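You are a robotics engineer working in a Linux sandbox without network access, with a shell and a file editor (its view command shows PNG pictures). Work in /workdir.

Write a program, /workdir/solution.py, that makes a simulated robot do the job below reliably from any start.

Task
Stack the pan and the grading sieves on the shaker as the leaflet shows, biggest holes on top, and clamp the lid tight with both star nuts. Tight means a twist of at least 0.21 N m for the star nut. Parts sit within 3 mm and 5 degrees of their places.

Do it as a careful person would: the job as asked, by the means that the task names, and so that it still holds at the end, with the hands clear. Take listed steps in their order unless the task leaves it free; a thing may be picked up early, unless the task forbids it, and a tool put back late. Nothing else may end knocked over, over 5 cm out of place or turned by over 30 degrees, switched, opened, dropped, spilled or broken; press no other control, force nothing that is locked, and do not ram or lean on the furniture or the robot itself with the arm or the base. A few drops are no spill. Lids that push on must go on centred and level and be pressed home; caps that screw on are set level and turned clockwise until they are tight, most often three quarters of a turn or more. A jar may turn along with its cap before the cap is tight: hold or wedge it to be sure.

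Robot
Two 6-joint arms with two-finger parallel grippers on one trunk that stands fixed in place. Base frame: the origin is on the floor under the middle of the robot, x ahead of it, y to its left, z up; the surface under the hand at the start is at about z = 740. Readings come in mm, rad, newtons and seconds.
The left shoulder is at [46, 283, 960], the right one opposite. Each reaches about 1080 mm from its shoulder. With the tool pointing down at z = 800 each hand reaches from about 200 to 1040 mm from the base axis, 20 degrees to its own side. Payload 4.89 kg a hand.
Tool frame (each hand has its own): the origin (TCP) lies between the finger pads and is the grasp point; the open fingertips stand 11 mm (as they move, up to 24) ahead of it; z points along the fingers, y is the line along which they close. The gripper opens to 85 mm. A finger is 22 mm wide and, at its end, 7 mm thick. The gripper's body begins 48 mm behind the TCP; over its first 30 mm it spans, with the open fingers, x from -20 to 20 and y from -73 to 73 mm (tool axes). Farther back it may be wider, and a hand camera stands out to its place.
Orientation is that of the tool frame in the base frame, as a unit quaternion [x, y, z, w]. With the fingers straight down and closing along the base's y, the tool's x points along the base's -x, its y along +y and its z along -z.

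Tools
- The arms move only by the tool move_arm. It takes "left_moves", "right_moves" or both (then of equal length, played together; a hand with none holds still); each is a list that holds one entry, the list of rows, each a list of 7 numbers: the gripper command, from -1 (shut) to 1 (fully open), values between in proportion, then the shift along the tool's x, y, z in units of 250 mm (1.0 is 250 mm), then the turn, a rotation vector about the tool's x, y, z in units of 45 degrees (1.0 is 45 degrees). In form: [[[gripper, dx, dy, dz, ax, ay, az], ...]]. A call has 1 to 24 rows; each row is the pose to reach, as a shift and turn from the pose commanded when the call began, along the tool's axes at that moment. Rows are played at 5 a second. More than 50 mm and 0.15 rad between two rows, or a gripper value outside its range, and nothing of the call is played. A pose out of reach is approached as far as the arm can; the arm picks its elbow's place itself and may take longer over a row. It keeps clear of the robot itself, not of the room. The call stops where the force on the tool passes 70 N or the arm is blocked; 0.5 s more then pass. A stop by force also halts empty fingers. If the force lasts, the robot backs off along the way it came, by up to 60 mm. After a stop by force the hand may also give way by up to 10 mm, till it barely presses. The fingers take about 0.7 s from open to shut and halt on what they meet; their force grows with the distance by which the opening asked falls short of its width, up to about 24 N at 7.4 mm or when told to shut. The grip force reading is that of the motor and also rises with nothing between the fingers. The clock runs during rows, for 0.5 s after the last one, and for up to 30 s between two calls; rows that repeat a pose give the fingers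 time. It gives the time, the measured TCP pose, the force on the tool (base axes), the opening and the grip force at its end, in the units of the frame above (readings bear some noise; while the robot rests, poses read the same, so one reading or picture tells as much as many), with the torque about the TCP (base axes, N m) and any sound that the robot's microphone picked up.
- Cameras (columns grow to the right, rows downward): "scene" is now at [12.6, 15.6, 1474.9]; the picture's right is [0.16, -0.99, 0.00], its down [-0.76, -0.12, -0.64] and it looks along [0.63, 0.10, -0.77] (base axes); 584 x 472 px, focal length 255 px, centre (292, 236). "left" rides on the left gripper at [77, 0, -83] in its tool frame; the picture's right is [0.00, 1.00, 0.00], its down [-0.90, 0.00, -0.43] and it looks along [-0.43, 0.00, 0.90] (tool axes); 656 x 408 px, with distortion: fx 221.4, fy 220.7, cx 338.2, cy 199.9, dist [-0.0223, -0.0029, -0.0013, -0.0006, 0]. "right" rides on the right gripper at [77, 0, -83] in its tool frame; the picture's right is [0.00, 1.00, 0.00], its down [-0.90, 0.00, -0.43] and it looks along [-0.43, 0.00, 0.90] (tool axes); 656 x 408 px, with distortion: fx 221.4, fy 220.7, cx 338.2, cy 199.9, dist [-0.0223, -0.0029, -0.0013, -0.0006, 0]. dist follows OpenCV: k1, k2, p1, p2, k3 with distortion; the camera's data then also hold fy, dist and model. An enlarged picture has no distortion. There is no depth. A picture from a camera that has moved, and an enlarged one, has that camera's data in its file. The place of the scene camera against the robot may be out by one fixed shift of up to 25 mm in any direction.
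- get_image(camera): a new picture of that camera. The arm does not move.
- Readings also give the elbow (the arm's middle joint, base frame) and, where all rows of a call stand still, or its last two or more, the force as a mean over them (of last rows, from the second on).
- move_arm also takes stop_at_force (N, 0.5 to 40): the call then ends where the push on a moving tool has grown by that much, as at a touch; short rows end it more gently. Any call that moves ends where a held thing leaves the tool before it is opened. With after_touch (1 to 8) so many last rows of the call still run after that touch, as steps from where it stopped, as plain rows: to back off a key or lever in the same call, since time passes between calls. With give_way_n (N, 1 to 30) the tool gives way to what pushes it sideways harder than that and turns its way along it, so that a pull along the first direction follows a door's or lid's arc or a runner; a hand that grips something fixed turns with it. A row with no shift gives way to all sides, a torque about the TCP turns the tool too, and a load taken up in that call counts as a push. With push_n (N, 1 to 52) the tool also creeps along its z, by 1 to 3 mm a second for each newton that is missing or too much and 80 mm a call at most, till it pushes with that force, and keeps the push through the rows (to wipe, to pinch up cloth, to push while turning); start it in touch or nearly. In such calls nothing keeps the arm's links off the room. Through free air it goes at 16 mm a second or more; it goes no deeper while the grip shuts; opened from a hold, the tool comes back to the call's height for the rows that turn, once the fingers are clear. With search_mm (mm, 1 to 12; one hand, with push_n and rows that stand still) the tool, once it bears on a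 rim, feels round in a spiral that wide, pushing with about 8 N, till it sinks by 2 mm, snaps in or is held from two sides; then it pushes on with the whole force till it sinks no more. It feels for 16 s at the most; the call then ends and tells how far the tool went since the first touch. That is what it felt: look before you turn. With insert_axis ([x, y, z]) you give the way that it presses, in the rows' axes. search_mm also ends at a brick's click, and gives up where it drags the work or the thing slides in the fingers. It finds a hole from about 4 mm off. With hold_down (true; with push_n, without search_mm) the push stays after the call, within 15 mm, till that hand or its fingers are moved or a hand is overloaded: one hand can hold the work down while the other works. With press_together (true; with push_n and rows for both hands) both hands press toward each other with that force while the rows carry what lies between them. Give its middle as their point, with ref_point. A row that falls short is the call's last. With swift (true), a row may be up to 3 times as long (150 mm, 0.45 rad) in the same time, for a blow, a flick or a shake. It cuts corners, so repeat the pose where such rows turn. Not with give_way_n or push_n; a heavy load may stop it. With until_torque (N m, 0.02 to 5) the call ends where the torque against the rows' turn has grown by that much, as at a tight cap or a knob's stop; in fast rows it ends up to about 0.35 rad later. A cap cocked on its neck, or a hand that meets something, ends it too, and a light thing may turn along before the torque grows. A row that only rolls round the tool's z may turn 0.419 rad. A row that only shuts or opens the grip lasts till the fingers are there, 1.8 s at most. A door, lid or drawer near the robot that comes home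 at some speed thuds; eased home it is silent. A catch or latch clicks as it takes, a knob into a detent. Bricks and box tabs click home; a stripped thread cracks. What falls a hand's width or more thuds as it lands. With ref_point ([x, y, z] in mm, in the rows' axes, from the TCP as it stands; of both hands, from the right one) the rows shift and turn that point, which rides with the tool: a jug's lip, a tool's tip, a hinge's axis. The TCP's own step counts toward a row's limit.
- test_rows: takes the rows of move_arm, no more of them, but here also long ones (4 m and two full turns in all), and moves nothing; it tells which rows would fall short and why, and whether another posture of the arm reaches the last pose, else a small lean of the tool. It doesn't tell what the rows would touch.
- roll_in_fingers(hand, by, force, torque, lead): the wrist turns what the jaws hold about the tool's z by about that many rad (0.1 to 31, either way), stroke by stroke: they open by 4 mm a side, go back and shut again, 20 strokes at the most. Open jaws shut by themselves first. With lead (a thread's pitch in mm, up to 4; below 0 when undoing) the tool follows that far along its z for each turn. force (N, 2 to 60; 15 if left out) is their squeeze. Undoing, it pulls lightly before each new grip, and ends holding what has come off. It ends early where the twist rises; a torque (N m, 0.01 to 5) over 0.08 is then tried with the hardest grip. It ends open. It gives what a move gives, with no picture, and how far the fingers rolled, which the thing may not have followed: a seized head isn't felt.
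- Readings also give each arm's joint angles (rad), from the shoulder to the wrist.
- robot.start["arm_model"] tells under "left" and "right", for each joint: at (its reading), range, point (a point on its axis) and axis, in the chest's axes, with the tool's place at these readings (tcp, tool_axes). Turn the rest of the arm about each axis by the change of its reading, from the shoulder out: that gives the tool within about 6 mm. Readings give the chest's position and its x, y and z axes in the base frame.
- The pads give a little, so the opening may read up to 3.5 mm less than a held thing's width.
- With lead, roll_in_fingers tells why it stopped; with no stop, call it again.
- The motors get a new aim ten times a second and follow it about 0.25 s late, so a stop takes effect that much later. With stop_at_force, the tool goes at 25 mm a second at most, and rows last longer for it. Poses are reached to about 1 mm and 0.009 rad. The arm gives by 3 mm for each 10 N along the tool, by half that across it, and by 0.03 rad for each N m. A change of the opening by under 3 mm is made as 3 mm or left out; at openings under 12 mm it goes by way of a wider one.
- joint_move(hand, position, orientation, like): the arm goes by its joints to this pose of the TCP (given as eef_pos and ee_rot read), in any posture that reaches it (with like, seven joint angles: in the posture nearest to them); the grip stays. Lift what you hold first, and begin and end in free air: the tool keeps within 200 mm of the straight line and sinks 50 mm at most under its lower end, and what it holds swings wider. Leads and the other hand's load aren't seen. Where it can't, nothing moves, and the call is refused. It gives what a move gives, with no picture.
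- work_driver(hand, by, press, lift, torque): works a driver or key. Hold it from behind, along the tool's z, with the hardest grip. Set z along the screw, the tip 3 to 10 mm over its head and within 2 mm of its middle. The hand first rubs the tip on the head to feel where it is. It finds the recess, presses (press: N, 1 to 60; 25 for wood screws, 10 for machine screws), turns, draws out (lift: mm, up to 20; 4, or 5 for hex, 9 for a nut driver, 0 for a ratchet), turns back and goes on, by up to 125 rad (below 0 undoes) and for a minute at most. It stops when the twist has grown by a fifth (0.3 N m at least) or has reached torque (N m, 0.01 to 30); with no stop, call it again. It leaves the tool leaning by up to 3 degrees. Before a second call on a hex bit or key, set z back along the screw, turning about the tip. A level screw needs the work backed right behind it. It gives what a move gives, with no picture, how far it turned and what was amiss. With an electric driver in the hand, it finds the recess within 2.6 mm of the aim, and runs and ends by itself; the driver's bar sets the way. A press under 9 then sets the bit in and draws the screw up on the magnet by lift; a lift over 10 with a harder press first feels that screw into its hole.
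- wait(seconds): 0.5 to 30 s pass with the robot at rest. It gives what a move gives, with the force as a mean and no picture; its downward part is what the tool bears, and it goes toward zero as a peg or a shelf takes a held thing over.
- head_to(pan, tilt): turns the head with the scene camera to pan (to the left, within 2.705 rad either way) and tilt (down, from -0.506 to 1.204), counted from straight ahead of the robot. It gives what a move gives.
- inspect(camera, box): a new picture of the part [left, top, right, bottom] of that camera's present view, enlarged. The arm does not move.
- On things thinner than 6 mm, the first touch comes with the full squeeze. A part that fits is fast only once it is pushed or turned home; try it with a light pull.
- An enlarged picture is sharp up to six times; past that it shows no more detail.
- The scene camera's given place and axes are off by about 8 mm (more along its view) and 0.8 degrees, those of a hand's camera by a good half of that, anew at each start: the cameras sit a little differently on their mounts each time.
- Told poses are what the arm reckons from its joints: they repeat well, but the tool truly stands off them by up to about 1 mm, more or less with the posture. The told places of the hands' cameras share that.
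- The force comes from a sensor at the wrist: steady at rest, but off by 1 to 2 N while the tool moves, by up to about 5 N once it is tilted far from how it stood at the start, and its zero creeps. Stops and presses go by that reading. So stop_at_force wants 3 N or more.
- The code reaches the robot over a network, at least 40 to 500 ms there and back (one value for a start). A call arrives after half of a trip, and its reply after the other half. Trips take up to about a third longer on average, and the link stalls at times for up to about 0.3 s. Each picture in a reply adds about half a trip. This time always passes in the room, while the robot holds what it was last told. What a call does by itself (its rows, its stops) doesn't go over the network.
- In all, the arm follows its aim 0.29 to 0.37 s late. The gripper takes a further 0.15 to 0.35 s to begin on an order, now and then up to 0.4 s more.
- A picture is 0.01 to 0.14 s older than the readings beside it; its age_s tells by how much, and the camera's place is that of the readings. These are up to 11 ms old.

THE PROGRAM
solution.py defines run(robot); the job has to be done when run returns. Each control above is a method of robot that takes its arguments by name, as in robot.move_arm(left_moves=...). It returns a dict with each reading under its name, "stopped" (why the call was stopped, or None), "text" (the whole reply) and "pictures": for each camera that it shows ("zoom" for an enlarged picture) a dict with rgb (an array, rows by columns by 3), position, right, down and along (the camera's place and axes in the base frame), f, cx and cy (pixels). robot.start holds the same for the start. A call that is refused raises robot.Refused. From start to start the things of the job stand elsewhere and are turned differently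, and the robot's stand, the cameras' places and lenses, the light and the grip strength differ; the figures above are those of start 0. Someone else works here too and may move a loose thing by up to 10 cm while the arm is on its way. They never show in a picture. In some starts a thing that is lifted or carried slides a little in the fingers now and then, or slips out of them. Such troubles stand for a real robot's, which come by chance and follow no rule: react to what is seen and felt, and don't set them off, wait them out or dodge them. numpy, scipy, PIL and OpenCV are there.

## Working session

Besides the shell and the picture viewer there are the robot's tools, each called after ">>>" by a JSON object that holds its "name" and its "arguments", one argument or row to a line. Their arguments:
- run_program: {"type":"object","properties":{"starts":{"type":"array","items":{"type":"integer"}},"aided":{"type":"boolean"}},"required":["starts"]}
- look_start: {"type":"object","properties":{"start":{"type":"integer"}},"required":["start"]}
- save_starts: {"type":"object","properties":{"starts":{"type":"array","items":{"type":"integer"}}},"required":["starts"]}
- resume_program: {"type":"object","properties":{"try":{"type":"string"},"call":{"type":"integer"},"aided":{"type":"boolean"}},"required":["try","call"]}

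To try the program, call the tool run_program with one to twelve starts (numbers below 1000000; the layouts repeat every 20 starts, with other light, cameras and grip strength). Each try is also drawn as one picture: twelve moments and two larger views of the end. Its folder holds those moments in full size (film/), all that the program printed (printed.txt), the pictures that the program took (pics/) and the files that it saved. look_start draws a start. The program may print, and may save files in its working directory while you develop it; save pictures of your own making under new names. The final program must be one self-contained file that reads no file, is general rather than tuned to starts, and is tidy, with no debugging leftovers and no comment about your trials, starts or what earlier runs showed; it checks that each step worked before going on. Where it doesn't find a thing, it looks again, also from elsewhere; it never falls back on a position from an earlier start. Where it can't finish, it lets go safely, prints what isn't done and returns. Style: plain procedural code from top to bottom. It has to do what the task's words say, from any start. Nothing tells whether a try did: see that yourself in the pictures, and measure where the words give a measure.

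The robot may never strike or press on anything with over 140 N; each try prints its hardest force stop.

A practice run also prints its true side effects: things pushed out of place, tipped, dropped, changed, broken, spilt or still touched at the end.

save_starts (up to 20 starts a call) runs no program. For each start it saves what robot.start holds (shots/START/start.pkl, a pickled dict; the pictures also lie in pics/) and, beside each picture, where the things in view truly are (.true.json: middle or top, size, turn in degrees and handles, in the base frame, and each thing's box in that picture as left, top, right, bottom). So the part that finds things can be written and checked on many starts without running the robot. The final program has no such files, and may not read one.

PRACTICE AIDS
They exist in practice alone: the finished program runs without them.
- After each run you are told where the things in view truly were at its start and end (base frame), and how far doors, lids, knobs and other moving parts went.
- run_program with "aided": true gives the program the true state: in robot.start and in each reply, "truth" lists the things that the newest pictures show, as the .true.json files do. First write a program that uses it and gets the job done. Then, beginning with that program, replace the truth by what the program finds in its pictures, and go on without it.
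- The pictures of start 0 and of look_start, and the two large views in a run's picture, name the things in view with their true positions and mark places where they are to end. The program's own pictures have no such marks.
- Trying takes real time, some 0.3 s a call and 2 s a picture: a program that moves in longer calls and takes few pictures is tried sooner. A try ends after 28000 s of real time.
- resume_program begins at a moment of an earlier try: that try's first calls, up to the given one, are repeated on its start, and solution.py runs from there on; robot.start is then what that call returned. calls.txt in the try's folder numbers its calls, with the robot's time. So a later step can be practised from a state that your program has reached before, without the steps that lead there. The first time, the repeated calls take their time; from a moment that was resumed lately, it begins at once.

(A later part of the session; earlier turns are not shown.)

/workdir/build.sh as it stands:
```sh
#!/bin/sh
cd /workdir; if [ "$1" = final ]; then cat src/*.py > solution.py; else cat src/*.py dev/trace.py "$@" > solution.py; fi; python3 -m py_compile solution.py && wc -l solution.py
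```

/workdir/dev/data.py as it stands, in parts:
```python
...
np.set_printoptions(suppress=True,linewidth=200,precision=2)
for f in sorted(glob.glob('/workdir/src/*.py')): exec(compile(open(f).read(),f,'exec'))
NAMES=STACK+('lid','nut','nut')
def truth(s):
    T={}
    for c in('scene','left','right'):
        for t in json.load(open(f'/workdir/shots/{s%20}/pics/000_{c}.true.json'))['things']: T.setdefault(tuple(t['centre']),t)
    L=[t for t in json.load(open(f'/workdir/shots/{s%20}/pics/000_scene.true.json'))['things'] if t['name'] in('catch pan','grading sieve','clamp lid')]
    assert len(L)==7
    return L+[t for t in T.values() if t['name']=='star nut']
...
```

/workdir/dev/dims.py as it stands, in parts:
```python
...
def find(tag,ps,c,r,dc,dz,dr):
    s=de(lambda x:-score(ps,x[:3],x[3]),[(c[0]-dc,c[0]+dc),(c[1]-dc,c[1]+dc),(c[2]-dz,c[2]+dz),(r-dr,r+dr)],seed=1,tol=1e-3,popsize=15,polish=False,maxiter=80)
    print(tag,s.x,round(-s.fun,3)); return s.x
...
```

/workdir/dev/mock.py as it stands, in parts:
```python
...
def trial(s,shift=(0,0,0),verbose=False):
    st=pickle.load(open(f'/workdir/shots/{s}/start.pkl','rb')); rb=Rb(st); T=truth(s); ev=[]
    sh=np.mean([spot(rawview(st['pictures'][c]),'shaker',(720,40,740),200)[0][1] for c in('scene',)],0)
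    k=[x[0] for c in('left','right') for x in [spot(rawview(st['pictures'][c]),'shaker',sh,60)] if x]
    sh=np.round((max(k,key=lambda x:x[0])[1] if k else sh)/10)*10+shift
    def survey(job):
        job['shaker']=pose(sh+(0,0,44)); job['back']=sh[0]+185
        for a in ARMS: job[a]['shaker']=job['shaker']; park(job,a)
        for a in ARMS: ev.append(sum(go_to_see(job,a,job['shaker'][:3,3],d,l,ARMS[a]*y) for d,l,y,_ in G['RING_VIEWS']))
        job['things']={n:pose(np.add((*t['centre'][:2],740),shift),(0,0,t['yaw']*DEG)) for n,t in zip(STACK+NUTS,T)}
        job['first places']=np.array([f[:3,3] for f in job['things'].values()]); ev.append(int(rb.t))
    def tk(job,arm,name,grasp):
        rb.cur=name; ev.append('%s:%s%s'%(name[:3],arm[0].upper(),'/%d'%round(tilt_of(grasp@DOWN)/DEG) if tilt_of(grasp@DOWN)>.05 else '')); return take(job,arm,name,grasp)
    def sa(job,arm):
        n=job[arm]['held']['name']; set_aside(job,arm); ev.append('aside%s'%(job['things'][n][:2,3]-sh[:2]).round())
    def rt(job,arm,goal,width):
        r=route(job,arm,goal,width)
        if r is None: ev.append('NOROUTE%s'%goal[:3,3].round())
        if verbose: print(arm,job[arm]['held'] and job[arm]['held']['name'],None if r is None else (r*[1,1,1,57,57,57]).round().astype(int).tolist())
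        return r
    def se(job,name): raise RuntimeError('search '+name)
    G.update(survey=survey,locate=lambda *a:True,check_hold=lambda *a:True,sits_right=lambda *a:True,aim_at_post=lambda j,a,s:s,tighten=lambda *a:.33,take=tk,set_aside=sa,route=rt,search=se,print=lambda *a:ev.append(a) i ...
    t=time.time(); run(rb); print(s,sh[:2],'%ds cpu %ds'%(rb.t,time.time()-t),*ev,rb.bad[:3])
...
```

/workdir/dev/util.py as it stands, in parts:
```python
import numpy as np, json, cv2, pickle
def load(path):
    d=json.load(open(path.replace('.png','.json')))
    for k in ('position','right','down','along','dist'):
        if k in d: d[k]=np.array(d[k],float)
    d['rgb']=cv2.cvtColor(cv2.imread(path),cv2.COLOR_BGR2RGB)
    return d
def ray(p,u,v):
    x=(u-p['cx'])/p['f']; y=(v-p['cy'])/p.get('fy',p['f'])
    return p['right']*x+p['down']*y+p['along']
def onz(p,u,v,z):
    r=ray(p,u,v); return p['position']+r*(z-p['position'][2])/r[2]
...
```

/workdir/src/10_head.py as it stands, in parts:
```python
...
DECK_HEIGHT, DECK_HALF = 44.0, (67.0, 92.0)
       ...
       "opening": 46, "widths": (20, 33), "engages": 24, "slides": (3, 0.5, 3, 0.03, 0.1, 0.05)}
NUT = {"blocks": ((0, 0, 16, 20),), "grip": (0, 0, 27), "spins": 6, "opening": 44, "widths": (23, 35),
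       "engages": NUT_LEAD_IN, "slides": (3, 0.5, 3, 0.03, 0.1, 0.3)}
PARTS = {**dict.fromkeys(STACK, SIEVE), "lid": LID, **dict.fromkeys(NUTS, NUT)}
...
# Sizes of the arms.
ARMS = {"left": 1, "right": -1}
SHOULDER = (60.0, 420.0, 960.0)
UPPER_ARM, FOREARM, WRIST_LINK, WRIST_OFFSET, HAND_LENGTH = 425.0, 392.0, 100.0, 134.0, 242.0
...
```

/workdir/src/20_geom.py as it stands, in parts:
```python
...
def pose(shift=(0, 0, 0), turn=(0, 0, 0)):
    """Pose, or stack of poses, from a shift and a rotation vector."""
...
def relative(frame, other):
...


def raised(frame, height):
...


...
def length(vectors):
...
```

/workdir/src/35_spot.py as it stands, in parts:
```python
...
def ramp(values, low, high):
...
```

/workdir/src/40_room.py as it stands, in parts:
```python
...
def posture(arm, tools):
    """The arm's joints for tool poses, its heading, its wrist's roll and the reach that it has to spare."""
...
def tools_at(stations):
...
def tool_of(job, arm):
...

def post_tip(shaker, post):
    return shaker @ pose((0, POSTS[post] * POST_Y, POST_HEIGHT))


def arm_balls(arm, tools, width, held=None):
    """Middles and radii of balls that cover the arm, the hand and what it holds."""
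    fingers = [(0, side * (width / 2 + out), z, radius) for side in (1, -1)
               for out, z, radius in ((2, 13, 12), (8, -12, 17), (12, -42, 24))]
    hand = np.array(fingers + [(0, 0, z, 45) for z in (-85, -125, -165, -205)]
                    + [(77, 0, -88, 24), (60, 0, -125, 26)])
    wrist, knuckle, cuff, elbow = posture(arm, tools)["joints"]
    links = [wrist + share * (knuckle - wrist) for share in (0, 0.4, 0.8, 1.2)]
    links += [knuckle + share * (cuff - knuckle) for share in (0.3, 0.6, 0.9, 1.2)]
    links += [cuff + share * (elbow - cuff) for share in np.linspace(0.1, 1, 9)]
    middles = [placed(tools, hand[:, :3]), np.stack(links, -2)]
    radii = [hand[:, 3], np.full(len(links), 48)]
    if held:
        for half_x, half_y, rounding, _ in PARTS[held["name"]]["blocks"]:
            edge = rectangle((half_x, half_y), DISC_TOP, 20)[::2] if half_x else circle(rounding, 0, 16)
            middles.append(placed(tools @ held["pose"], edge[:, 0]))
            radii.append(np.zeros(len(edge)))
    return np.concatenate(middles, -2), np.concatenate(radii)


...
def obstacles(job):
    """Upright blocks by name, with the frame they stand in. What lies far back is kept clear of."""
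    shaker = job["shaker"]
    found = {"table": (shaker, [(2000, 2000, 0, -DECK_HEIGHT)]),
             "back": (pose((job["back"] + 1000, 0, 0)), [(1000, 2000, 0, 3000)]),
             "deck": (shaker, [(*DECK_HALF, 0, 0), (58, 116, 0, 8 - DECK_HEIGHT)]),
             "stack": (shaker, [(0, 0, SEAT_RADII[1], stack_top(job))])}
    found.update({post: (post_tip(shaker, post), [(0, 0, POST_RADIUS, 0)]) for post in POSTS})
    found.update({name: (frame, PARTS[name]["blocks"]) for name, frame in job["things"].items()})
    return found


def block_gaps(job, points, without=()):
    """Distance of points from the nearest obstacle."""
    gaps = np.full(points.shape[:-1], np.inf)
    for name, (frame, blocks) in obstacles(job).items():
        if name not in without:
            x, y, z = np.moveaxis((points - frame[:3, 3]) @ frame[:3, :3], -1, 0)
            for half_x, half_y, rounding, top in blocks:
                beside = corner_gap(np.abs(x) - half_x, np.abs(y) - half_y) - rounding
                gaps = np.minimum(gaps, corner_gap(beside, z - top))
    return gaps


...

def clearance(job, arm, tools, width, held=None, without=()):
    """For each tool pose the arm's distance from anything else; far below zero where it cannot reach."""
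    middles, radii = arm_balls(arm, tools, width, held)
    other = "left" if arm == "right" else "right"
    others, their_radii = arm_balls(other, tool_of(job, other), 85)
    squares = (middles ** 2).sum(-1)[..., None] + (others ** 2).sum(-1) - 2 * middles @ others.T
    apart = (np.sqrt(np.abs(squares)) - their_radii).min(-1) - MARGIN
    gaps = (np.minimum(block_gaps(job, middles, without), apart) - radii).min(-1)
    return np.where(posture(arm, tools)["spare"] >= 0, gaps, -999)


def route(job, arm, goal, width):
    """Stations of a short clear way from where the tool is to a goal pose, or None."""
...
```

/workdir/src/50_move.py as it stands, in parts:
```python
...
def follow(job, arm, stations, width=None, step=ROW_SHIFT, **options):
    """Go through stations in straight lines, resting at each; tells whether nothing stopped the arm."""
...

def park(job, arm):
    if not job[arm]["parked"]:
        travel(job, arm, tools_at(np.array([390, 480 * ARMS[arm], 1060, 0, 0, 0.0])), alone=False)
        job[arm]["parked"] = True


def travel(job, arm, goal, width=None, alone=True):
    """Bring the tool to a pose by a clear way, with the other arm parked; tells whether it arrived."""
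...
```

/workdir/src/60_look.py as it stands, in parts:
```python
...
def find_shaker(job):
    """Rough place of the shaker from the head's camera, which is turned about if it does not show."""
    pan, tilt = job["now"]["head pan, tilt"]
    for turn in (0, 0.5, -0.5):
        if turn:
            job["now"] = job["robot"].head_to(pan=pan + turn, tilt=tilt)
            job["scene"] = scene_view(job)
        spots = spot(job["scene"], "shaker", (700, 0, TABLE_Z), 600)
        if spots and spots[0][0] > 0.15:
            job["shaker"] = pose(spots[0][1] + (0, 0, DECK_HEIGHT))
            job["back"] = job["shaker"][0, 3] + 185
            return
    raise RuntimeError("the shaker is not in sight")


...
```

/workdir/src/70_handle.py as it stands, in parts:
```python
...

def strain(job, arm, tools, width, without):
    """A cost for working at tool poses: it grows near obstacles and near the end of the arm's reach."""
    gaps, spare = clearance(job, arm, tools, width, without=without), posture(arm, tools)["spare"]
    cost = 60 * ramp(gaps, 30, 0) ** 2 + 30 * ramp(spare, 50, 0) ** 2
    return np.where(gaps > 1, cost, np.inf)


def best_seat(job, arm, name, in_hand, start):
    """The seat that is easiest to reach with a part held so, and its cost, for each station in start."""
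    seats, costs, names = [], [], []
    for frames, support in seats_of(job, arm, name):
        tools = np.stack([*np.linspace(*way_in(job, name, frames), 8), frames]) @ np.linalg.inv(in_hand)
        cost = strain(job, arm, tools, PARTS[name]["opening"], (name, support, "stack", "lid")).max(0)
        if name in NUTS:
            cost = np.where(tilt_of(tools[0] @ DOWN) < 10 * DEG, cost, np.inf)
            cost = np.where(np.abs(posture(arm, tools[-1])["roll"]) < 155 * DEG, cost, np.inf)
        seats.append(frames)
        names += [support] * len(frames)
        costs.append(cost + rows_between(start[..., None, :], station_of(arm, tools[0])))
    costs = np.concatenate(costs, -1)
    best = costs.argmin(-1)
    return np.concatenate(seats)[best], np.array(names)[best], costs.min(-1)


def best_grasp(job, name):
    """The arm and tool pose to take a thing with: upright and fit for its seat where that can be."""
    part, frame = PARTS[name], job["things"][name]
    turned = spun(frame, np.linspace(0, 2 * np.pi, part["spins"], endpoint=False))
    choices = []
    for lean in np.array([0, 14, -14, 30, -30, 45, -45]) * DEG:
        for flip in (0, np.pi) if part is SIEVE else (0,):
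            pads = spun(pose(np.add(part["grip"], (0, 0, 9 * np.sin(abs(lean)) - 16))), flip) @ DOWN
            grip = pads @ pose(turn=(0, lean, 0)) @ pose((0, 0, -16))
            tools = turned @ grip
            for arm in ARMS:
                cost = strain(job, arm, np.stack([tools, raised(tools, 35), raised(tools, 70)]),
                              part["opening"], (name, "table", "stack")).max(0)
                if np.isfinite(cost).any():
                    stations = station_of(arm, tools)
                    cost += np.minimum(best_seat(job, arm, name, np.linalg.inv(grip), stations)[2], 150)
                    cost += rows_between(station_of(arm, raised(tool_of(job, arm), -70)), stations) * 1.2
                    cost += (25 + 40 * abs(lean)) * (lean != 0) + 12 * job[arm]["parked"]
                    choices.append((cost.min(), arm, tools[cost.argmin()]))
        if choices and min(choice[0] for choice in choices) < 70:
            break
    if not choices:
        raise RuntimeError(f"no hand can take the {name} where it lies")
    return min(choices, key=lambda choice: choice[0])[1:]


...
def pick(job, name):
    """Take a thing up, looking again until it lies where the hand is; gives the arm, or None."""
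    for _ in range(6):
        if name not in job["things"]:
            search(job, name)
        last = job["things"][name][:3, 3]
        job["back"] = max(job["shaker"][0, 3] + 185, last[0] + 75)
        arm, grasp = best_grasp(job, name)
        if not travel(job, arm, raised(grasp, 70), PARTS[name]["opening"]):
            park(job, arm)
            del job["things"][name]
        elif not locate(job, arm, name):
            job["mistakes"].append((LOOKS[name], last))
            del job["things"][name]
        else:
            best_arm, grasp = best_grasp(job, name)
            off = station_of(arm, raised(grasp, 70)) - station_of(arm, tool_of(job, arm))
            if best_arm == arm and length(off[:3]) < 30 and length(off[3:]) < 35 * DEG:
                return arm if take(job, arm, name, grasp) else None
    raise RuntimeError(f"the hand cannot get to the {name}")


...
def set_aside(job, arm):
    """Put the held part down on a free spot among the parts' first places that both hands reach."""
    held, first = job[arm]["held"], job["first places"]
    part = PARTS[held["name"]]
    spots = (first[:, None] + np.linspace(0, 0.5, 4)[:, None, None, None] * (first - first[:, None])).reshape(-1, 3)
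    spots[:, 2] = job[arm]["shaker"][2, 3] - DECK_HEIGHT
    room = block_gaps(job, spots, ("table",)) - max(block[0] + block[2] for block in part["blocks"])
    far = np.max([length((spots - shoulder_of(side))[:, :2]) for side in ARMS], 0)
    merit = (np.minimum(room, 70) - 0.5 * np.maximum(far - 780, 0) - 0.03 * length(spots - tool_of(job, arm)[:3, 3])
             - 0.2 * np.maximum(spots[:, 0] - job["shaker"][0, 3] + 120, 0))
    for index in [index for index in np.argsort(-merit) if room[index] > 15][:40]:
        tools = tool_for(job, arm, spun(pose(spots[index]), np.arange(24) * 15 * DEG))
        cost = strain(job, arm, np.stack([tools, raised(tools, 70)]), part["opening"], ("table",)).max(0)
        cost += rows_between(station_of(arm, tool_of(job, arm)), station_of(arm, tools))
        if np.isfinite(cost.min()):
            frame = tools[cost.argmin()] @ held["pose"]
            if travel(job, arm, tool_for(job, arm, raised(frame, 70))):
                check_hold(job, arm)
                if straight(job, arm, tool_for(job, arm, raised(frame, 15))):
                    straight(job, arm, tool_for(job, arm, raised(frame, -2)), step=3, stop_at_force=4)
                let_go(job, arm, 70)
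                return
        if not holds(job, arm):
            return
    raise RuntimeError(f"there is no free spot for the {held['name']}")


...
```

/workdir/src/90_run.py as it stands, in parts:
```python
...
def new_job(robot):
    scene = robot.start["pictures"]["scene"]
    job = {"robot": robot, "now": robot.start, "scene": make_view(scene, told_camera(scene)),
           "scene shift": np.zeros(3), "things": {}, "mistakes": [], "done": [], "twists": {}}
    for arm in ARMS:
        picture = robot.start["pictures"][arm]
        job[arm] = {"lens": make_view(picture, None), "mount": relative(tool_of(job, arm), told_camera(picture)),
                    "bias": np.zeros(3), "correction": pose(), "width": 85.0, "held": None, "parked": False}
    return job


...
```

```bash
cd /workdir; python3 - <<'EOF'
def sub(p,*pairs):
    p='/workdir/src/'+p; s=open(p).read()
    for a,b in pairs:
        assert a in s,(p,a); s=s.replace(a,b)
    open(p,'w').write(s)
open('/workdir/dev/ed.py','w').write('''def sub(p,*pairs):
    import glob
    p=glob.glob('/workdir/src/'+p+'*')[0] if p[0].isdigit() else '/workdir/'+p; s=open(p).read()
    for a,b in pairs:
        assert a in s,(p,a); s=s.replace(a,b)
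    open(p,'w').write(s)
def redef(p,name,new):
    import glob,re
    p=glob.glob('/workdir/src/'+p+'*')[0]; s=open(p).read(); i=s.index('def '+name+'('); j=s.find('\\n\\n\\n',i)
    open(p,'w').write(s[:i]+new.strip('\\n')+(s[j:] if j>0 else '\\n'))
''')
sub('40_room.py',
('''def block_gaps(job, points, without=()):
    """Distance of points from the nearest obstacle."""''','''def block_gaps(job, points, without=None, floor=0):
    """Distance of points from the nearest obstacle that stands higher than floor."""'''),
('''        if name not in without:
''','''        blocks = [block for block in blocks if name != without and frame[2, 3] + block[3] > floor]
        if blocks:
'''),
('held=None, without=()):','held=None, without=None, floor=0):'),
('block_gaps(job, middles, without)','block_gaps(job, middles, without, floor)'),
('np.full(len(links), 48)','np.full(len(links), 45)'),
('(0, 0, z, 45) for z in (-85, -125, -165, -205)','(0, 0, z, 43) for z in (-85, -115, -145, -175, -205)'))
sub('70_handle.py',
('''def strain(job, arm, tools, width, without):
    """A cost for working at tool poses: it grows near obstacles and near the end of the arm's reach."""
    gaps, spare = clearance(job, arm, tools, width, without=without), posture(arm, tools)["spare"]
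    cost = 60 * ramp(gaps, 30, 0) ** 2 + 30 * ramp(spare, 50, 0) ** 2''',
'''def strain(job, arm, tools, name, bottom):
    """Cost of handling a part whose underside is at bottom: it grows near obstacles and at full stretch."""
    gaps = clearance(job, arm, tools, PARTS[name]["opening"], without=name, floor=bottom + 10)
    cost = 70 * ramp(gaps, 15, 0) ** 2 + 25 * ramp(gaps, 35, 0) + 35 * ramp(posture(arm, tools)["spare"], 60, 0) ** 2'''),
('strain(job, arm, tools, PARTS[name]["opening"], (name, support, "stack", "lid"))','strain(job, arm, tools, name, frames[0, 2, 3])'),
('''raised(tools, 70)]),
                              part["opening"], (name, "table", "stack")).max(0)''','''raised(tools, 70)]), name, frame[2, 3]).max(0)'''),
('stations)[2], 150)','stations)[2], 350)'),
('(25 + 40 * abs(lean))','(40 + 60 * abs(lean))'),
('[0, 14, -14, 30, -30, 45, -45]','[0, 12, -12, 22, -22, 32, -32, 42, -42]'),
('for choice in choices) < 70','for choice in choices) < 90'),
('block_gaps(job, spots, ("table",))','block_gaps(job, spots, floor=spots[0, 2] + 5)'),
('part["opening"], ("table",)).max(0)','held["name"], spots[index, 2]).max(0)'))
sub('10_head.py',('"spins": 6','"spins": 12'))
EOF
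cd dev; sed -i 's#sh=np.round((max(k,key=lambda x:x\[0\])\[1\] if k else sh)/10)\*10+shift#sh=np.round((max(k,key=lambda x:x[0])[1] if k else sh)/10)*10+shift-[10*(s==3),0,0]#' mock.py; python3 mock.py
```

```text
0 [670.  90.] 456s cpu 2s 6 6 50 pan:R blu:R gre:R yel:R red:R bla:R lid:L fir:R sec:R []
1 [720. 130.] 471s cpu 2s 6 6 50 pan:R blu:R/42 gre:R yel:L red:L/42 bla:L lid:L fir:L sec:L/32 aside[-141. -146.] sec:L []
2 [760.  30.] 456s cpu 1s 6 6 49 pan:R blu:L gre:L/12 yel:L red:R bla:R lid:L fir:L sec:L []
3 [820.  40.] 442s cpu 2s 6 6 49 pan:R blu:R/42 gre:R yel:R/42 red:R bla:R lid:L fir:R sec:R aside[-189. -125.] sec:R aside[-189. -125.] sec:R aside[-189. -125.] sec:R aside[-189. -125.] sec:R aside[-189. -125.] sec:R aside[-189. -125.] sec:R aside[-189. -125.] ('Stopped:', RuntimeError('the second nut does not go into its place')) []
4 [660.  90.] 317s cpu 1s 6 6 50 pan:R blu:R/32 gre:R yel:R red:R bla:R lid:L fir:L ('Stopped:', RuntimeError('no hand can take the second nut where it lies')) []
5 [670.  40.] 449s cpu 1s 6 6 50 pan:R blu:R gre:R yel:R red:R bla:R lid:R/42 fir:R sec:R []
6 [660. -70.] 446s cpu 1s 6 6 50 pan:R blu:R gre:R yel:R red:R bla:R lid:R/12 fir:R sec:R []
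7 [670.  50.] 468s cpu 2s 6 6 50 pan:R blu:R/42 gre:R yel:R/12 red:R bla:R lid:R fir:R/22 aside[-154.   35.] fir:R sec:R []
8 [670.  90.] 470s cpu 1s 6 6 50 pan:R blu:R gre:R yel:R/32 red:R bla:R lid:L fir:L sec:R []
9 [760. 140.] 444s cpu 2s 6 6 50 pan:R blu:R/42 gre:R yel:R/32 red:R bla:R lid:L fir:R sec:R aside[-134. -228.] sec:R aside[-134. -228.] sec:R aside[-134. -228.] sec:R aside[-134. -228.] sec:R aside[-134. -228.] sec:R aside[-134. -228.] sec:R aside[-134. -228.] ('Stopped:', RuntimeError('the second nut does not go into its place')) []
10 [760.  90.] 450s cpu 1s 6 6 50 pan:R blu:R gre:R yel:R red:R bla:R lid:L fir:L sec:L []
11 [720.  90.] 163s cpu 1s 6 6 50 pan:R blu:R gre:R yel:R red:R NOROUTE[839. 128. 847.] ('Stopped:', RuntimeError('search black sieve')) []
12 [670.  50.] 448s cpu 1s 6 6 50 pan:R blu:R gre:R yel:R red:R bla:R lid:R/42 fir:R sec:R []
13 [780.   0.] 480s cpu 2s 6 6 49 pan:R blu:R/32 gre:R yel:R red:R bla:R lid:L fir:L/32 aside[-183.   47.] fir:L sec:R []
14 [770.  90.] 491s cpu 1s 6 6 50 pan:R blu:L gre:L yel:L red:R/12 bla:R lid:L fir:L/22 aside[-175.   25.] fir:L sec:R []
15 [670.   0.] 467s cpu 1s 6 6 50 pan:R blu:R gre:R yel:R/32 red:R bla:R lid:L fir:L sec:R []
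16 [610. -60.] 446s cpu 1s 6 6 49 pan:R blu:R gre:R yel:R red:R bla:R lid:R/42 fir:R sec:R []
17 [620.  40.] 465s cpu 1s 6 6 50 pan:R blu:R/32 gre:R yel:R red:R bla:R lid:L fir:L sec:R []
18 [720. 100.] 472s cpu 1s 6 6 50 pan:R blu:R/42 gre:R yel:R/42 red:R bla:R lid:L fir:R sec:L []
19 [620.  40.] 451s cpu 2s 6 6 50 pan:R blu:R/32 gre:R yel:R/22 red:R bla:R lid:L fir:L sec:L []
```

```bash
cd /workdir/dev; python3 - <<'EOF'
from ed import *
sub('40',('arm_balls(other, tool_of(job, other), 85)','arm_balls(other, parking(other), 85)'),
('''    other = "left" if arm == "right" else "right"
''',''),('arm_balls(other, parking(other), 85)','arm_balls(OTHER[arm], parking(OTHER[arm]), 85)'),
('''def post_tip(''','''def parking(arm):
    return tools_at(np.array([390, 480 * ARMS[arm], 1060, 0, 0, 0.0]))


def post_tip('''))
sub('10',('ARMS = {"left": 1, "right": -1}\n','ARMS, OTHER = {"left": 1, "right": -1}, {"left": "right", "right": "left"}\n'))
redef('50','park','''
def park(job, arm):
    if not job[arm]["parked"]:
        if not (go_round(job, arm, parking(arm)) or go_round(job, arm, parking(arm))):
            raise RuntimeError(f"the {arm} arm cannot get out of the way")
        job[arm]["parked"] = True
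''')
redef('50','travel','''
def travel(job, arm, goal, width=None):
    """The arms work one at a time: the other one is parked first."""
    park(job, OTHER[arm])
    return go_round(job, arm, goal, width)
''')
sub('50',('def park(','''def go_round(job, arm, goal, width=None):
    """Bring the tool to a pose by a clear way; tells whether it arrived."""
    stations = route(job, arm, goal, job["now"][arm + "_width"] if width is None else width)
    if stations is None or not follow(job, arm, stations, width):
        return False
    return length(relative(tool_of(job, arm), goal)[:3, 3]) < 8


def park('''))
EOF
python3 mock.py
```

```text
0 [670.  90.] 464s cpu 1s 6 6 50 pan:R blu:L gre:L yel:L red:R bla:R lid:L fir:R sec:R []
1 [720. 130.] 478s cpu 1s 6 6 50 pan:R blu:L gre:L yel:L red:R bla:R lid:L fir:L sec:L/32 aside[-141. -146.] sec:L []
2 [760.  30.] 457s cpu 1s 6 6 49 pan:R blu:L gre:R yel:R red:R bla:R lid:L fir:L sec:L []
3 [820.  40.] 496s cpu 1s 6 6 49 pan:R blu:R/42 gre:R yel:L red:R bla:L lid:L fir:R sec:R aside[-189. -125.] sec:L []
4 [660.  90.] 315s cpu 1s 6 6 50 pan:R blu:L gre:L yel:L red:L bla:L lid:L fir:L ('Stopped:', RuntimeError('no hand can take the second nut where it lies')) []
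5 [670.  40.] 456s cpu 1s 6 6 50 pan:R blu:R gre:R yel:R red:R bla:R lid:L fir:R sec:R []
6 [660. -70.] 461s cpu 1s 6 6 50 pan:R blu:R gre:R yel:L red:R bla:R lid:L fir:R sec:R []
7 [670.  50.] 475s cpu 1s 6 6 50 pan:R blu:L gre:L yel:L red:R bla:R lid:R fir:R/22 aside[-154.   35.] fir:R sec:R []
8 [670.  90.] 480s cpu 1s 6 6 50 pan:R blu:L gre:R yel:L red:R bla:R lid:L fir:L sec:R []
9 [760. 140.] 501s cpu 2s 6 6 50 pan:R blu:L gre:L yel:L red:R bla:R lid:L fir:R sec:R aside[-134. -228.] sec:L []
10 [760.  90.] 477s cpu 1s 6 6 50 pan:R blu:R gre:R yel:L red:R bla:R lid:L fir:R sec:L []
11 [720.  90.] 319s cpu 1s 6 6 50 pan:R blu:R gre:R yel:R red:R bla:L lid:L fir:R ('Stopped:', RuntimeError('search second nut')) []
12 [670.  50.] 456s cpu 1s 6 6 50 pan:R blu:R gre:R yel:R red:R bla:R lid:L fir:R sec:R []
13 [780.   0.] 490s cpu 1s 6 6 49 pan:R blu:L gre:L yel:L red:R bla:R lid:L fir:L/32 aside[-183.   47.] fir:L sec:R []
14 [770.  90.] 492s cpu 1s 6 6 50 pan:R blu:L gre:L yel:L red:R/12 bla:R lid:L fir:L/22 aside[-175.   25.] fir:L sec:R []
15 [670.   0.] 474s cpu 1s 6 6 50 pan:R blu:R gre:R yel:L red:R bla:R lid:L fir:L sec:R []
16 [610. -60.] 451s cpu 1s 6 6 50 pan:R blu:R gre:R yel:R red:R bla:R lid:L fir:R sec:R []
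17 [620.  40.] 465s cpu 1s 6 6 50 pan:R blu:L gre:L yel:L red:L bla:L lid:L fir:L sec:R []
18 [720. 100.] 476s cpu 1s 6 6 50 pan:R blu:L gre:L yel:L red:R bla:R lid:L fir:R sec:L []
19 [620.  40.] 464s cpu 1s 6 6 50 pan:R blu:L gre:L yel:L red:L bla:L lid:L fir:L sec:R []
```

```bash
cd /workdir/dev; python3 - <<'EOF'
from ed import *
sub('40',('''    """Upright blocks by name, with the frame they stand in. What lies far back is kept clear of."""
    shaker = job["shaker"]
''','''    """Blocks by name, with the frame they stand in.

    The leaflet and the tins stand at the back: a slope shuts that off, as far as the part to fetch allows.
    """
    shaker = job["shaker"]
    foot, head = np.maximum(shaker[0, 3] + (185, 275), job["fetching at"] + 75)
    back = pose((foot, 0, shaker[2, 3] - DECK_HEIGHT), (0, np.arctan2(head - foot, 270), 0))
'''),('pose((job["back"] + 1000, 0, 0))','back @ pose((1000, 0, 0))'))
sub('60',('''            job["back"] = job["shaker"][0, 3] + 185
''',''))
sub('70',('job["back"] = max(job["shaker"][0, 3] + 185, last[0] + 75)','job["fetching at"] = last[0]'))
sub('90',('"things": {}, ','"things": {}, "fetching at": 0, '))
EOF
python3 mock.py 4 8 7 13 1; python3 mock.py 11 | tail -5; python3 -c "
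from data import *
print([t['centre'] for t in truth(11)])"
```

```text
4 [660.  90.] 471s cpu 2s 6 6 50 pan:R blu:L gre:L yel:L red:L bla:L lid:L fir:L sec:L/22 aside[-155.   44.] sec:L []
8 [670.  90.] 480s cpu 1s 6 6 50 pan:R blu:L gre:R yel:L red:R bla:R lid:L fir:L sec:R []
7 [670.  50.] 476s cpu 2s 6 6 50 pan:R blu:L gre:L yel:L red:R bla:R lid:R fir:R/12 aside[-154.   35.] fir:R sec:R []
13 [780.   0.] 490s cpu 1s 6 6 49 pan:R blu:L gre:L yel:L red:R bla:R lid:L fir:L/32 aside[-183.   47.] fir:L sec:R []
1 [720. 130.] 479s cpu 1s 6 6 50 pan:R blu:L gre:L yel:L red:R bla:R lid:L fir:L sec:L/12 aside[-141. -146.] sec:L []
left None [[720, 90, 1030, 0, 0, -90], [390, 480, 1060, 0, 0, 0]]
right None [[390, -480, 1060, 0, 0, 0], [646, -154, 837, 0, 0, -65]]
right first nut [[646, -154, 837, 0, 0, -65], [660, 20, 1026, 0, 0, -90]]
right None [[720, 20, 1042, 0, 0, -42], [390, -480, 1060, 0, 0, 0]]
11 [720.  90.] 319s cpu 1s 6 6 50 pan:R blu:R gre:R yel:R red:R bla:L lid:L fir:R ('Stopped:', RuntimeError('search second nut')) []
[[608.0, -300.0, 757.0], [525.0, 100.0, 757.0], [538.0, -62.0, 757.0], [457.0, 365.0, 757.0], [799.0, -163.0, 757.0], [886.0, 147.0, 757.0], [773.0, 465.0, 760.0], [646.0, -154.0, 750.0]]
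```

```bash
cd /workdir; ./build.sh
```

```text
1331 solution.py
```

>>> {"name": "run_program", "arguments": {
  "starts": [0],
  "aided": true
}}

```text
start 0: the program ran to its end; ended at 755 s after 447 calls; force stops 0; side effects: none; picture: runs/011_start0/film.png
truly, at the start (base frame, mm): catch pan middle [524.0, -284.0, 757.0], turned 66.0 degrees; grading sieve middle [818.0, 119.0, 757.0], turned 83.0 degrees; grading sieve middle [563.0, -63.0, 757.0], turned 108.0 degrees; grading sieve middle [378.0, 386.0, 757.0], turned 173.0 degrees; grading sieve middle [732.0, -218.0, 757.0], turned 21.0 degrees; grading sieve middle [506.0, 179.0, 757.0], turned 75.0 degrees; clamp lid middle [723.0, 331.0, 760.0], turned -17.0 degrees; star nut middle [809.0, -45.0, 750.0], turned -9.0 degrees; star nut middle [827.0, 9.0, 750.0], turned -97.0 degrees
truly, at the end (base frame, mm): catch pan middle [671.0, 90.0, 801.0], turned 106.0 degrees; grading sieve middle [671.0, 90.0, 829.0], turned -19.0 degrees; grading sieve middle [671.0, 90.0, 857.0], turned 138.0 degrees; grading sieve middle [670.0, 91.0, 885.0], turned 113.0 degrees; grading sieve middle [670.0, 91.0, 913.0], turned 19.0 degrees; grading sieve middle [670.0, 91.0, 941.0], turned 59.0 degrees; clamp lid middle [670.0, 90.0, 973.0], turned -89.0 degrees; star nut middle [670.0, 20.0, 979.0], turned -153.0 degrees; star nut middle [670.0, 160.0, 980.0], turned -150.0 degrees
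The first nut holds 0.32 N m.
The second nut holds 0.40 N m.
real 2327 s, cpu 29 s
```

```bash
cd /workdir; d=$(ls -d runs/* | tail -1); wc -l $d/trace.txt; head -75 $d/trace.txt | cut -c1-230
```

```text
537 runs/011_start0/trace.txt
   0.0 #0 new_job (<<run_path>._Log object at 0x7f2fd67a78c0>) ->   
   0.0 #0 > survey ()
   5.3 #4  > calibrate ( left)
   8.9 #5   travel ( left <[ 559.7  147.6 1073.2] y-28.6 t20.0> 30) -> True  
   8.9 #6   fit_thing (shaker) -> (<[676.8  84.4 776.2] y-0.1 t1.0> 1.00) <[673.  87. 784.] y0.0 t0.0> 
  12.1 #7   travel ( left <[604.2 104.8 897.8] y-58.6 t45.0> 30) -> True  
  12.1 #8   fit_thing (shaker) -> (<[676.3  83.8 779.9] y-0.1 t0.6> 0.98) <[670.8  87.4 784. ] y0.0 t0.0> 
  16.0 #9   travel ( left <[585.6 105.2 930.3] y-128.6 t30.0> 30) -> True  
  16.0 #10   fit_thing (shaker) -> (<[671.1  84.5 775.6] y-0.1 t0.4> 1.00) <[667.3  86.8 784. ] y0.0 t0.0> 
  20.1 #11   travel ( left <[ 694.3   67.4 1042.3] y-58.8 t5.0> 30) -> True  
  20.1 #12   fit_thing (shaker) -> (<[670.9  85.6 774. ] y0.0 t0.3> 0.98) <[671.1  87.5 784. ] y0.0 t0.0> 
  25.5 #14   travel ( left <[613.6 143.7 937. ] y41.3 t30.0> 30) -> True  
  25.5 #15   fit_thing (shaker) -> (<[676.6  89.9 776.8] y0.1 t1.0> 1.00) <[670.9  91.6 784. ] y0.0 t0.0> 
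  30.0 #16   travel ( left <[ 674.2   94.4 1053.6] y121.8 t0.0> 30) -> True  
  30.0 #17   fit_thing (shaker) -> (<[668.6  94.5 774.3] y-0.1 t0.4> 1.00) <[670.6  92.9 784. ] y0.0 t0.0> 
  30.0 #18  calibrate ( left) -> ( ) bias [-0.2  0.5  0.3] corr [-1.5  2.  -9. ] [7.3 6.2 3.2] shaker <[670.3  89.1 783.3] y-0.4 t0.0> cpu 3.2
  30.0 #18  > calibrate ( right)
  39.2 #20   travel ( right <[ 586.1   21.7 1072.5] y39.8 t20.0> 30) -> True  
  39.2 #21   fit_thing (shaker) -> (<[671.2  92.7 783.3] y0.3 t0.8> 1.00) <[670.3  92.1 783.3] y0.0 t0.0> 
  42.3 #22   travel ( right <[602.8  59.6 896.6] y70.0 t45.0> 30) -> True  
  42.3 #23   fit_thing (shaker) -> (<[669.9  91.2 784.4] y0.2 t0.6> 0.98) <[671.2  95.7 783.3] y0.0 t0.0> 
  46.2 #24   travel ( right <[583.9  51.6 928.5] y140.0 t30.0> 30) -> True  
  46.2 #25   fit_thing (shaker) -> (<[667.3  89.3 781.8] y0.2 t0.6> 0.91) <[666.9  88.2 783.3] y0.0 t0.0> 
  50.4 #26   travel ( right <[ 685.2  111.7 1041.4] y70.0 t5.0> 30) -> True  
  50.4 #27   fit_thing (shaker) -> (<[668.3  91.9 782.6] y-0.0 t0.0> 1.00) <[667.3  92.3 783.3] y0.0 t0.0> 
  55.9 #29   travel ( right <[601.7   5.3 917.8] y-29.9 t42.0> 30) -> True  
  55.9 #30   fit_thing (shaker) -> (<[673.3  88.1 784.7] y0.0 t0.7> 1.00) <[674.3  88.9 783.3] y0.0 t0.0> 
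  60.5 #31   travel ( right <[ 673.3   82.1 1052.7] y-110.4 t0.0> 30) -> True  
  60.5 #32   fit_thing (shaker) -> (<[670.2  84.3 782.5] y0.0 t0.4> 0.98) <[670.3  85.1 783.3] y0.0 t0.0> 
  60.5 #33  calibrate ( right) -> ( ) bias [-0.6 -1.9  0.5] corr [ 0.4 -0.7 -2.3] [ 4.7 -6.4 -4.9] shaker <[670.1  89.9 783.8] y-0.1 t0.0> cpu 3.6
  60.5 #33  assign () -> (blue sieve green sieve yellow sieve pan black sieve red sieve lid first nut second nut) [('pan', 0.92), ('black sieve', 0.76), ('green sieve', 0.97), ('second nut', 1.08), ('yellow sieve', 0.95), ('first 
  60.5 #33 survey () -> None {'blue sieve': '[819.1 119.9]', 'green sieve': '[561.1 -63.1]', 'yellow sieve': '[384.1 380.9]', 'pan': '[ 528.1 -279.1]', 'black sieve': '[513.1 176.9]', 'red sieve': '[ 735.1 -213.1]', 'lid': '[720.1
  60.5 #33 > put_on ( pan)
  60.5 #33  best_grasp ( pan) -> (right <[ 484.8 -254.1  774.8] y-120.0 t0.0>)  
  70.0 #34  travel ( right <[ 484.8 -254.1  844.8] y-120.0 t0.0> 26) -> True  
  70.0 #35  assign () -> (pan) [('pan', 0.73)] 
  70.0 #36  fit_thing (pan) -> (<[ 524.3 -283.8  739. ] y0.0 t0.5> 0.90) TRUE [524.0, -284.0] [740.0, 774.0] y66.0 t0 
  70.0 #36  locate ( right pan) -> True  
  70.0 #36  best_grasp ( pan) -> (right <[ 481.2 -258.6  774.1] y-120.0 t0.5>)  
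  78.9 #40  take ( right pan <[ 481.2 -258.6  774.1] y-120.0 t0.5>) -> True z 844.1 F [-0.4, -0.1, -1.3] T 0.0 w 4.0 20.5 
  81.7 #41  travel ( right <[496.7  77.4 846.8] y-75.2 t0.0>) -> True  
  81.7 #42  fit_thing (pan) -> (<[543.3  91.  808. ] y45.1 t0.8> 0.78) TRUE [543.0, 91.0] [809.0, 844.0] y107.0 t1 
  81.7 #42  check_hold ( right) -> True <[-0.2 50.5 38. ] y-120.0 t0.9> 
  84.5 #44  fit_thing (pan) -> (<[670.9  90.3 811.9] y45.1 t0.3> 0.70) TRUE [669.0, 91.0] [813.0, 849.0] y107.0 t1 
  84.5 #44  check_hold ( right) -> True <[-0.4 51.  38.5] y-120.0 t1.1> 
  86.5 #46  ! stopped stopped in row 7 (right hand): the force on the tool changed by as much as was asked; the 
  88.5 #46  height_over ( right <[670.1  89.9 783.8] y44.8 t0.0>) -> 2.17  
  88.5 #47  ! stopped stopped in row 4 (right hand): it sank and bears again, or is held from two sides; the com
  88.5 #47  ! text ["right joints allow a turn about the tool's z of: [1.222, -4.887]", 'the right tool went since the first touch: [0.7, -0.1, -0.1]', 'stopped in row 4 (right hand): it sank and bears again, or is held from two s
  94.8 #47  height_over ( right <[670.1  89.9 783.8] y44.8 t0.0>) -> -1.64  
  98.0 #50  fit_thing (pan) -> (<[670.2  90.3 784.4] y45.1 t0.7> 0.85) TRUE [670.0, 90.0] [784.0, 818.0] y107.0 t0 
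  98.0 #50  sits_right ( right pan <[670.1  89.9 783.8] y44.8 t0.0>) -> True  
  98.0 #50 put_on ( pan) -> (right stack)  cpu 1.7
  98.0 #50 > put_on ( blue sieve)
  98.0 #50  best_grasp ( blue sieve) -> (left <[844.1  76.6 774.8] y30.0 t0.0>)  
 107.7 #52  travel ( left <[844.1  76.6 844.8] y30.0 t0.0> 26) -> True  
 107.7 #53  assign () -> (blue sieve first nut second nut) [('blue sieve', 0.87), ('first nut', 0.84), ('second nut', 0.83)] 
 107.7 #54  fit_thing (blue sieve) -> (<[818.5 118.1 739.1] y-0.0 t0.3> 0.93) TRUE [818.0, 119.0] [740.0, 774.0] y83.0 t0 
 107.7 #54  locate ( left blue sieve) -> True  
 107.7 #54  best_grasp ( blue sieve) -> (left <[843.4  74.7 774. ] y30.0 t0.3>)  
 116.6 #58  take ( left blue sieve <[843.4  74.7 774. ] y30.0 t0.3>) -> True z 844.2 F [0.2, 0.1, -0.8] T -0.01 w 3.5 19.9 
 122.0 #59  travel ( left <[496.9  76.9 874.3] y-75.4 t0.0>) -> True  
 122.0 #60  fit_thing (blue sieve) -> (<[545.7  89.5 838.3] y-105.6 t0.4> 0.75) TRUE [546.0, 90.0] [839.0, 875.0] y-23.0 t1 
 122.0 #60  check_hold ( left) -> True <[-0.1 50.1 36.4] y30.0 t0.3> 
 124.7 #62  fit_thing (blue sieve) -> (<[670.2  90.2 839.6] y-105.2 t0.2> 0.70) TRUE [670.0, 90.0] [841.0, 876.0] y-23.0 t1 
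 124.7 #62  check_hold ( left) -> True <[-0.2 50.2 36.4] y30.0 t0.3> 
 129.1 #64  height_over ( left <[670.3  89.1 811.3] y-105.4 t0.0>) -> -0.81  
 129.1 #64  height_over ( left <[670.3  89.1 811.3] y-105.4 t0.0>) -> -0.81  
 132.3 #67  fit_thing (blue sieve) -> (<[669.8  88.8 811.6] y-105.7 t0.4> 0.91) TRUE [670.0, 89.0] [812.0, 846.0] y-23.0 t0 
 132.3 #67  sits_right ( left blue sieve <[670.3  89.1 811.3] y-105.4 t0.0>) -> True  
 132.3 #67 put_on ( blue sieve) -> (left stack)  cpu 2.3
 132.3 #67 > put_on ( green sieve)
 132.3 #67  best_grasp ( green sieve) -> (left <[512.8 -50.2 774.8] y-105.0 t0.0>)  
 135.4 #68  travel ( left <[512.8 -50.2 844.8] y-105.0 t0.0> 26) -> True  
 135.4 #69  assign () -> (green sieve) [('green sieve', 0.84)] 
```

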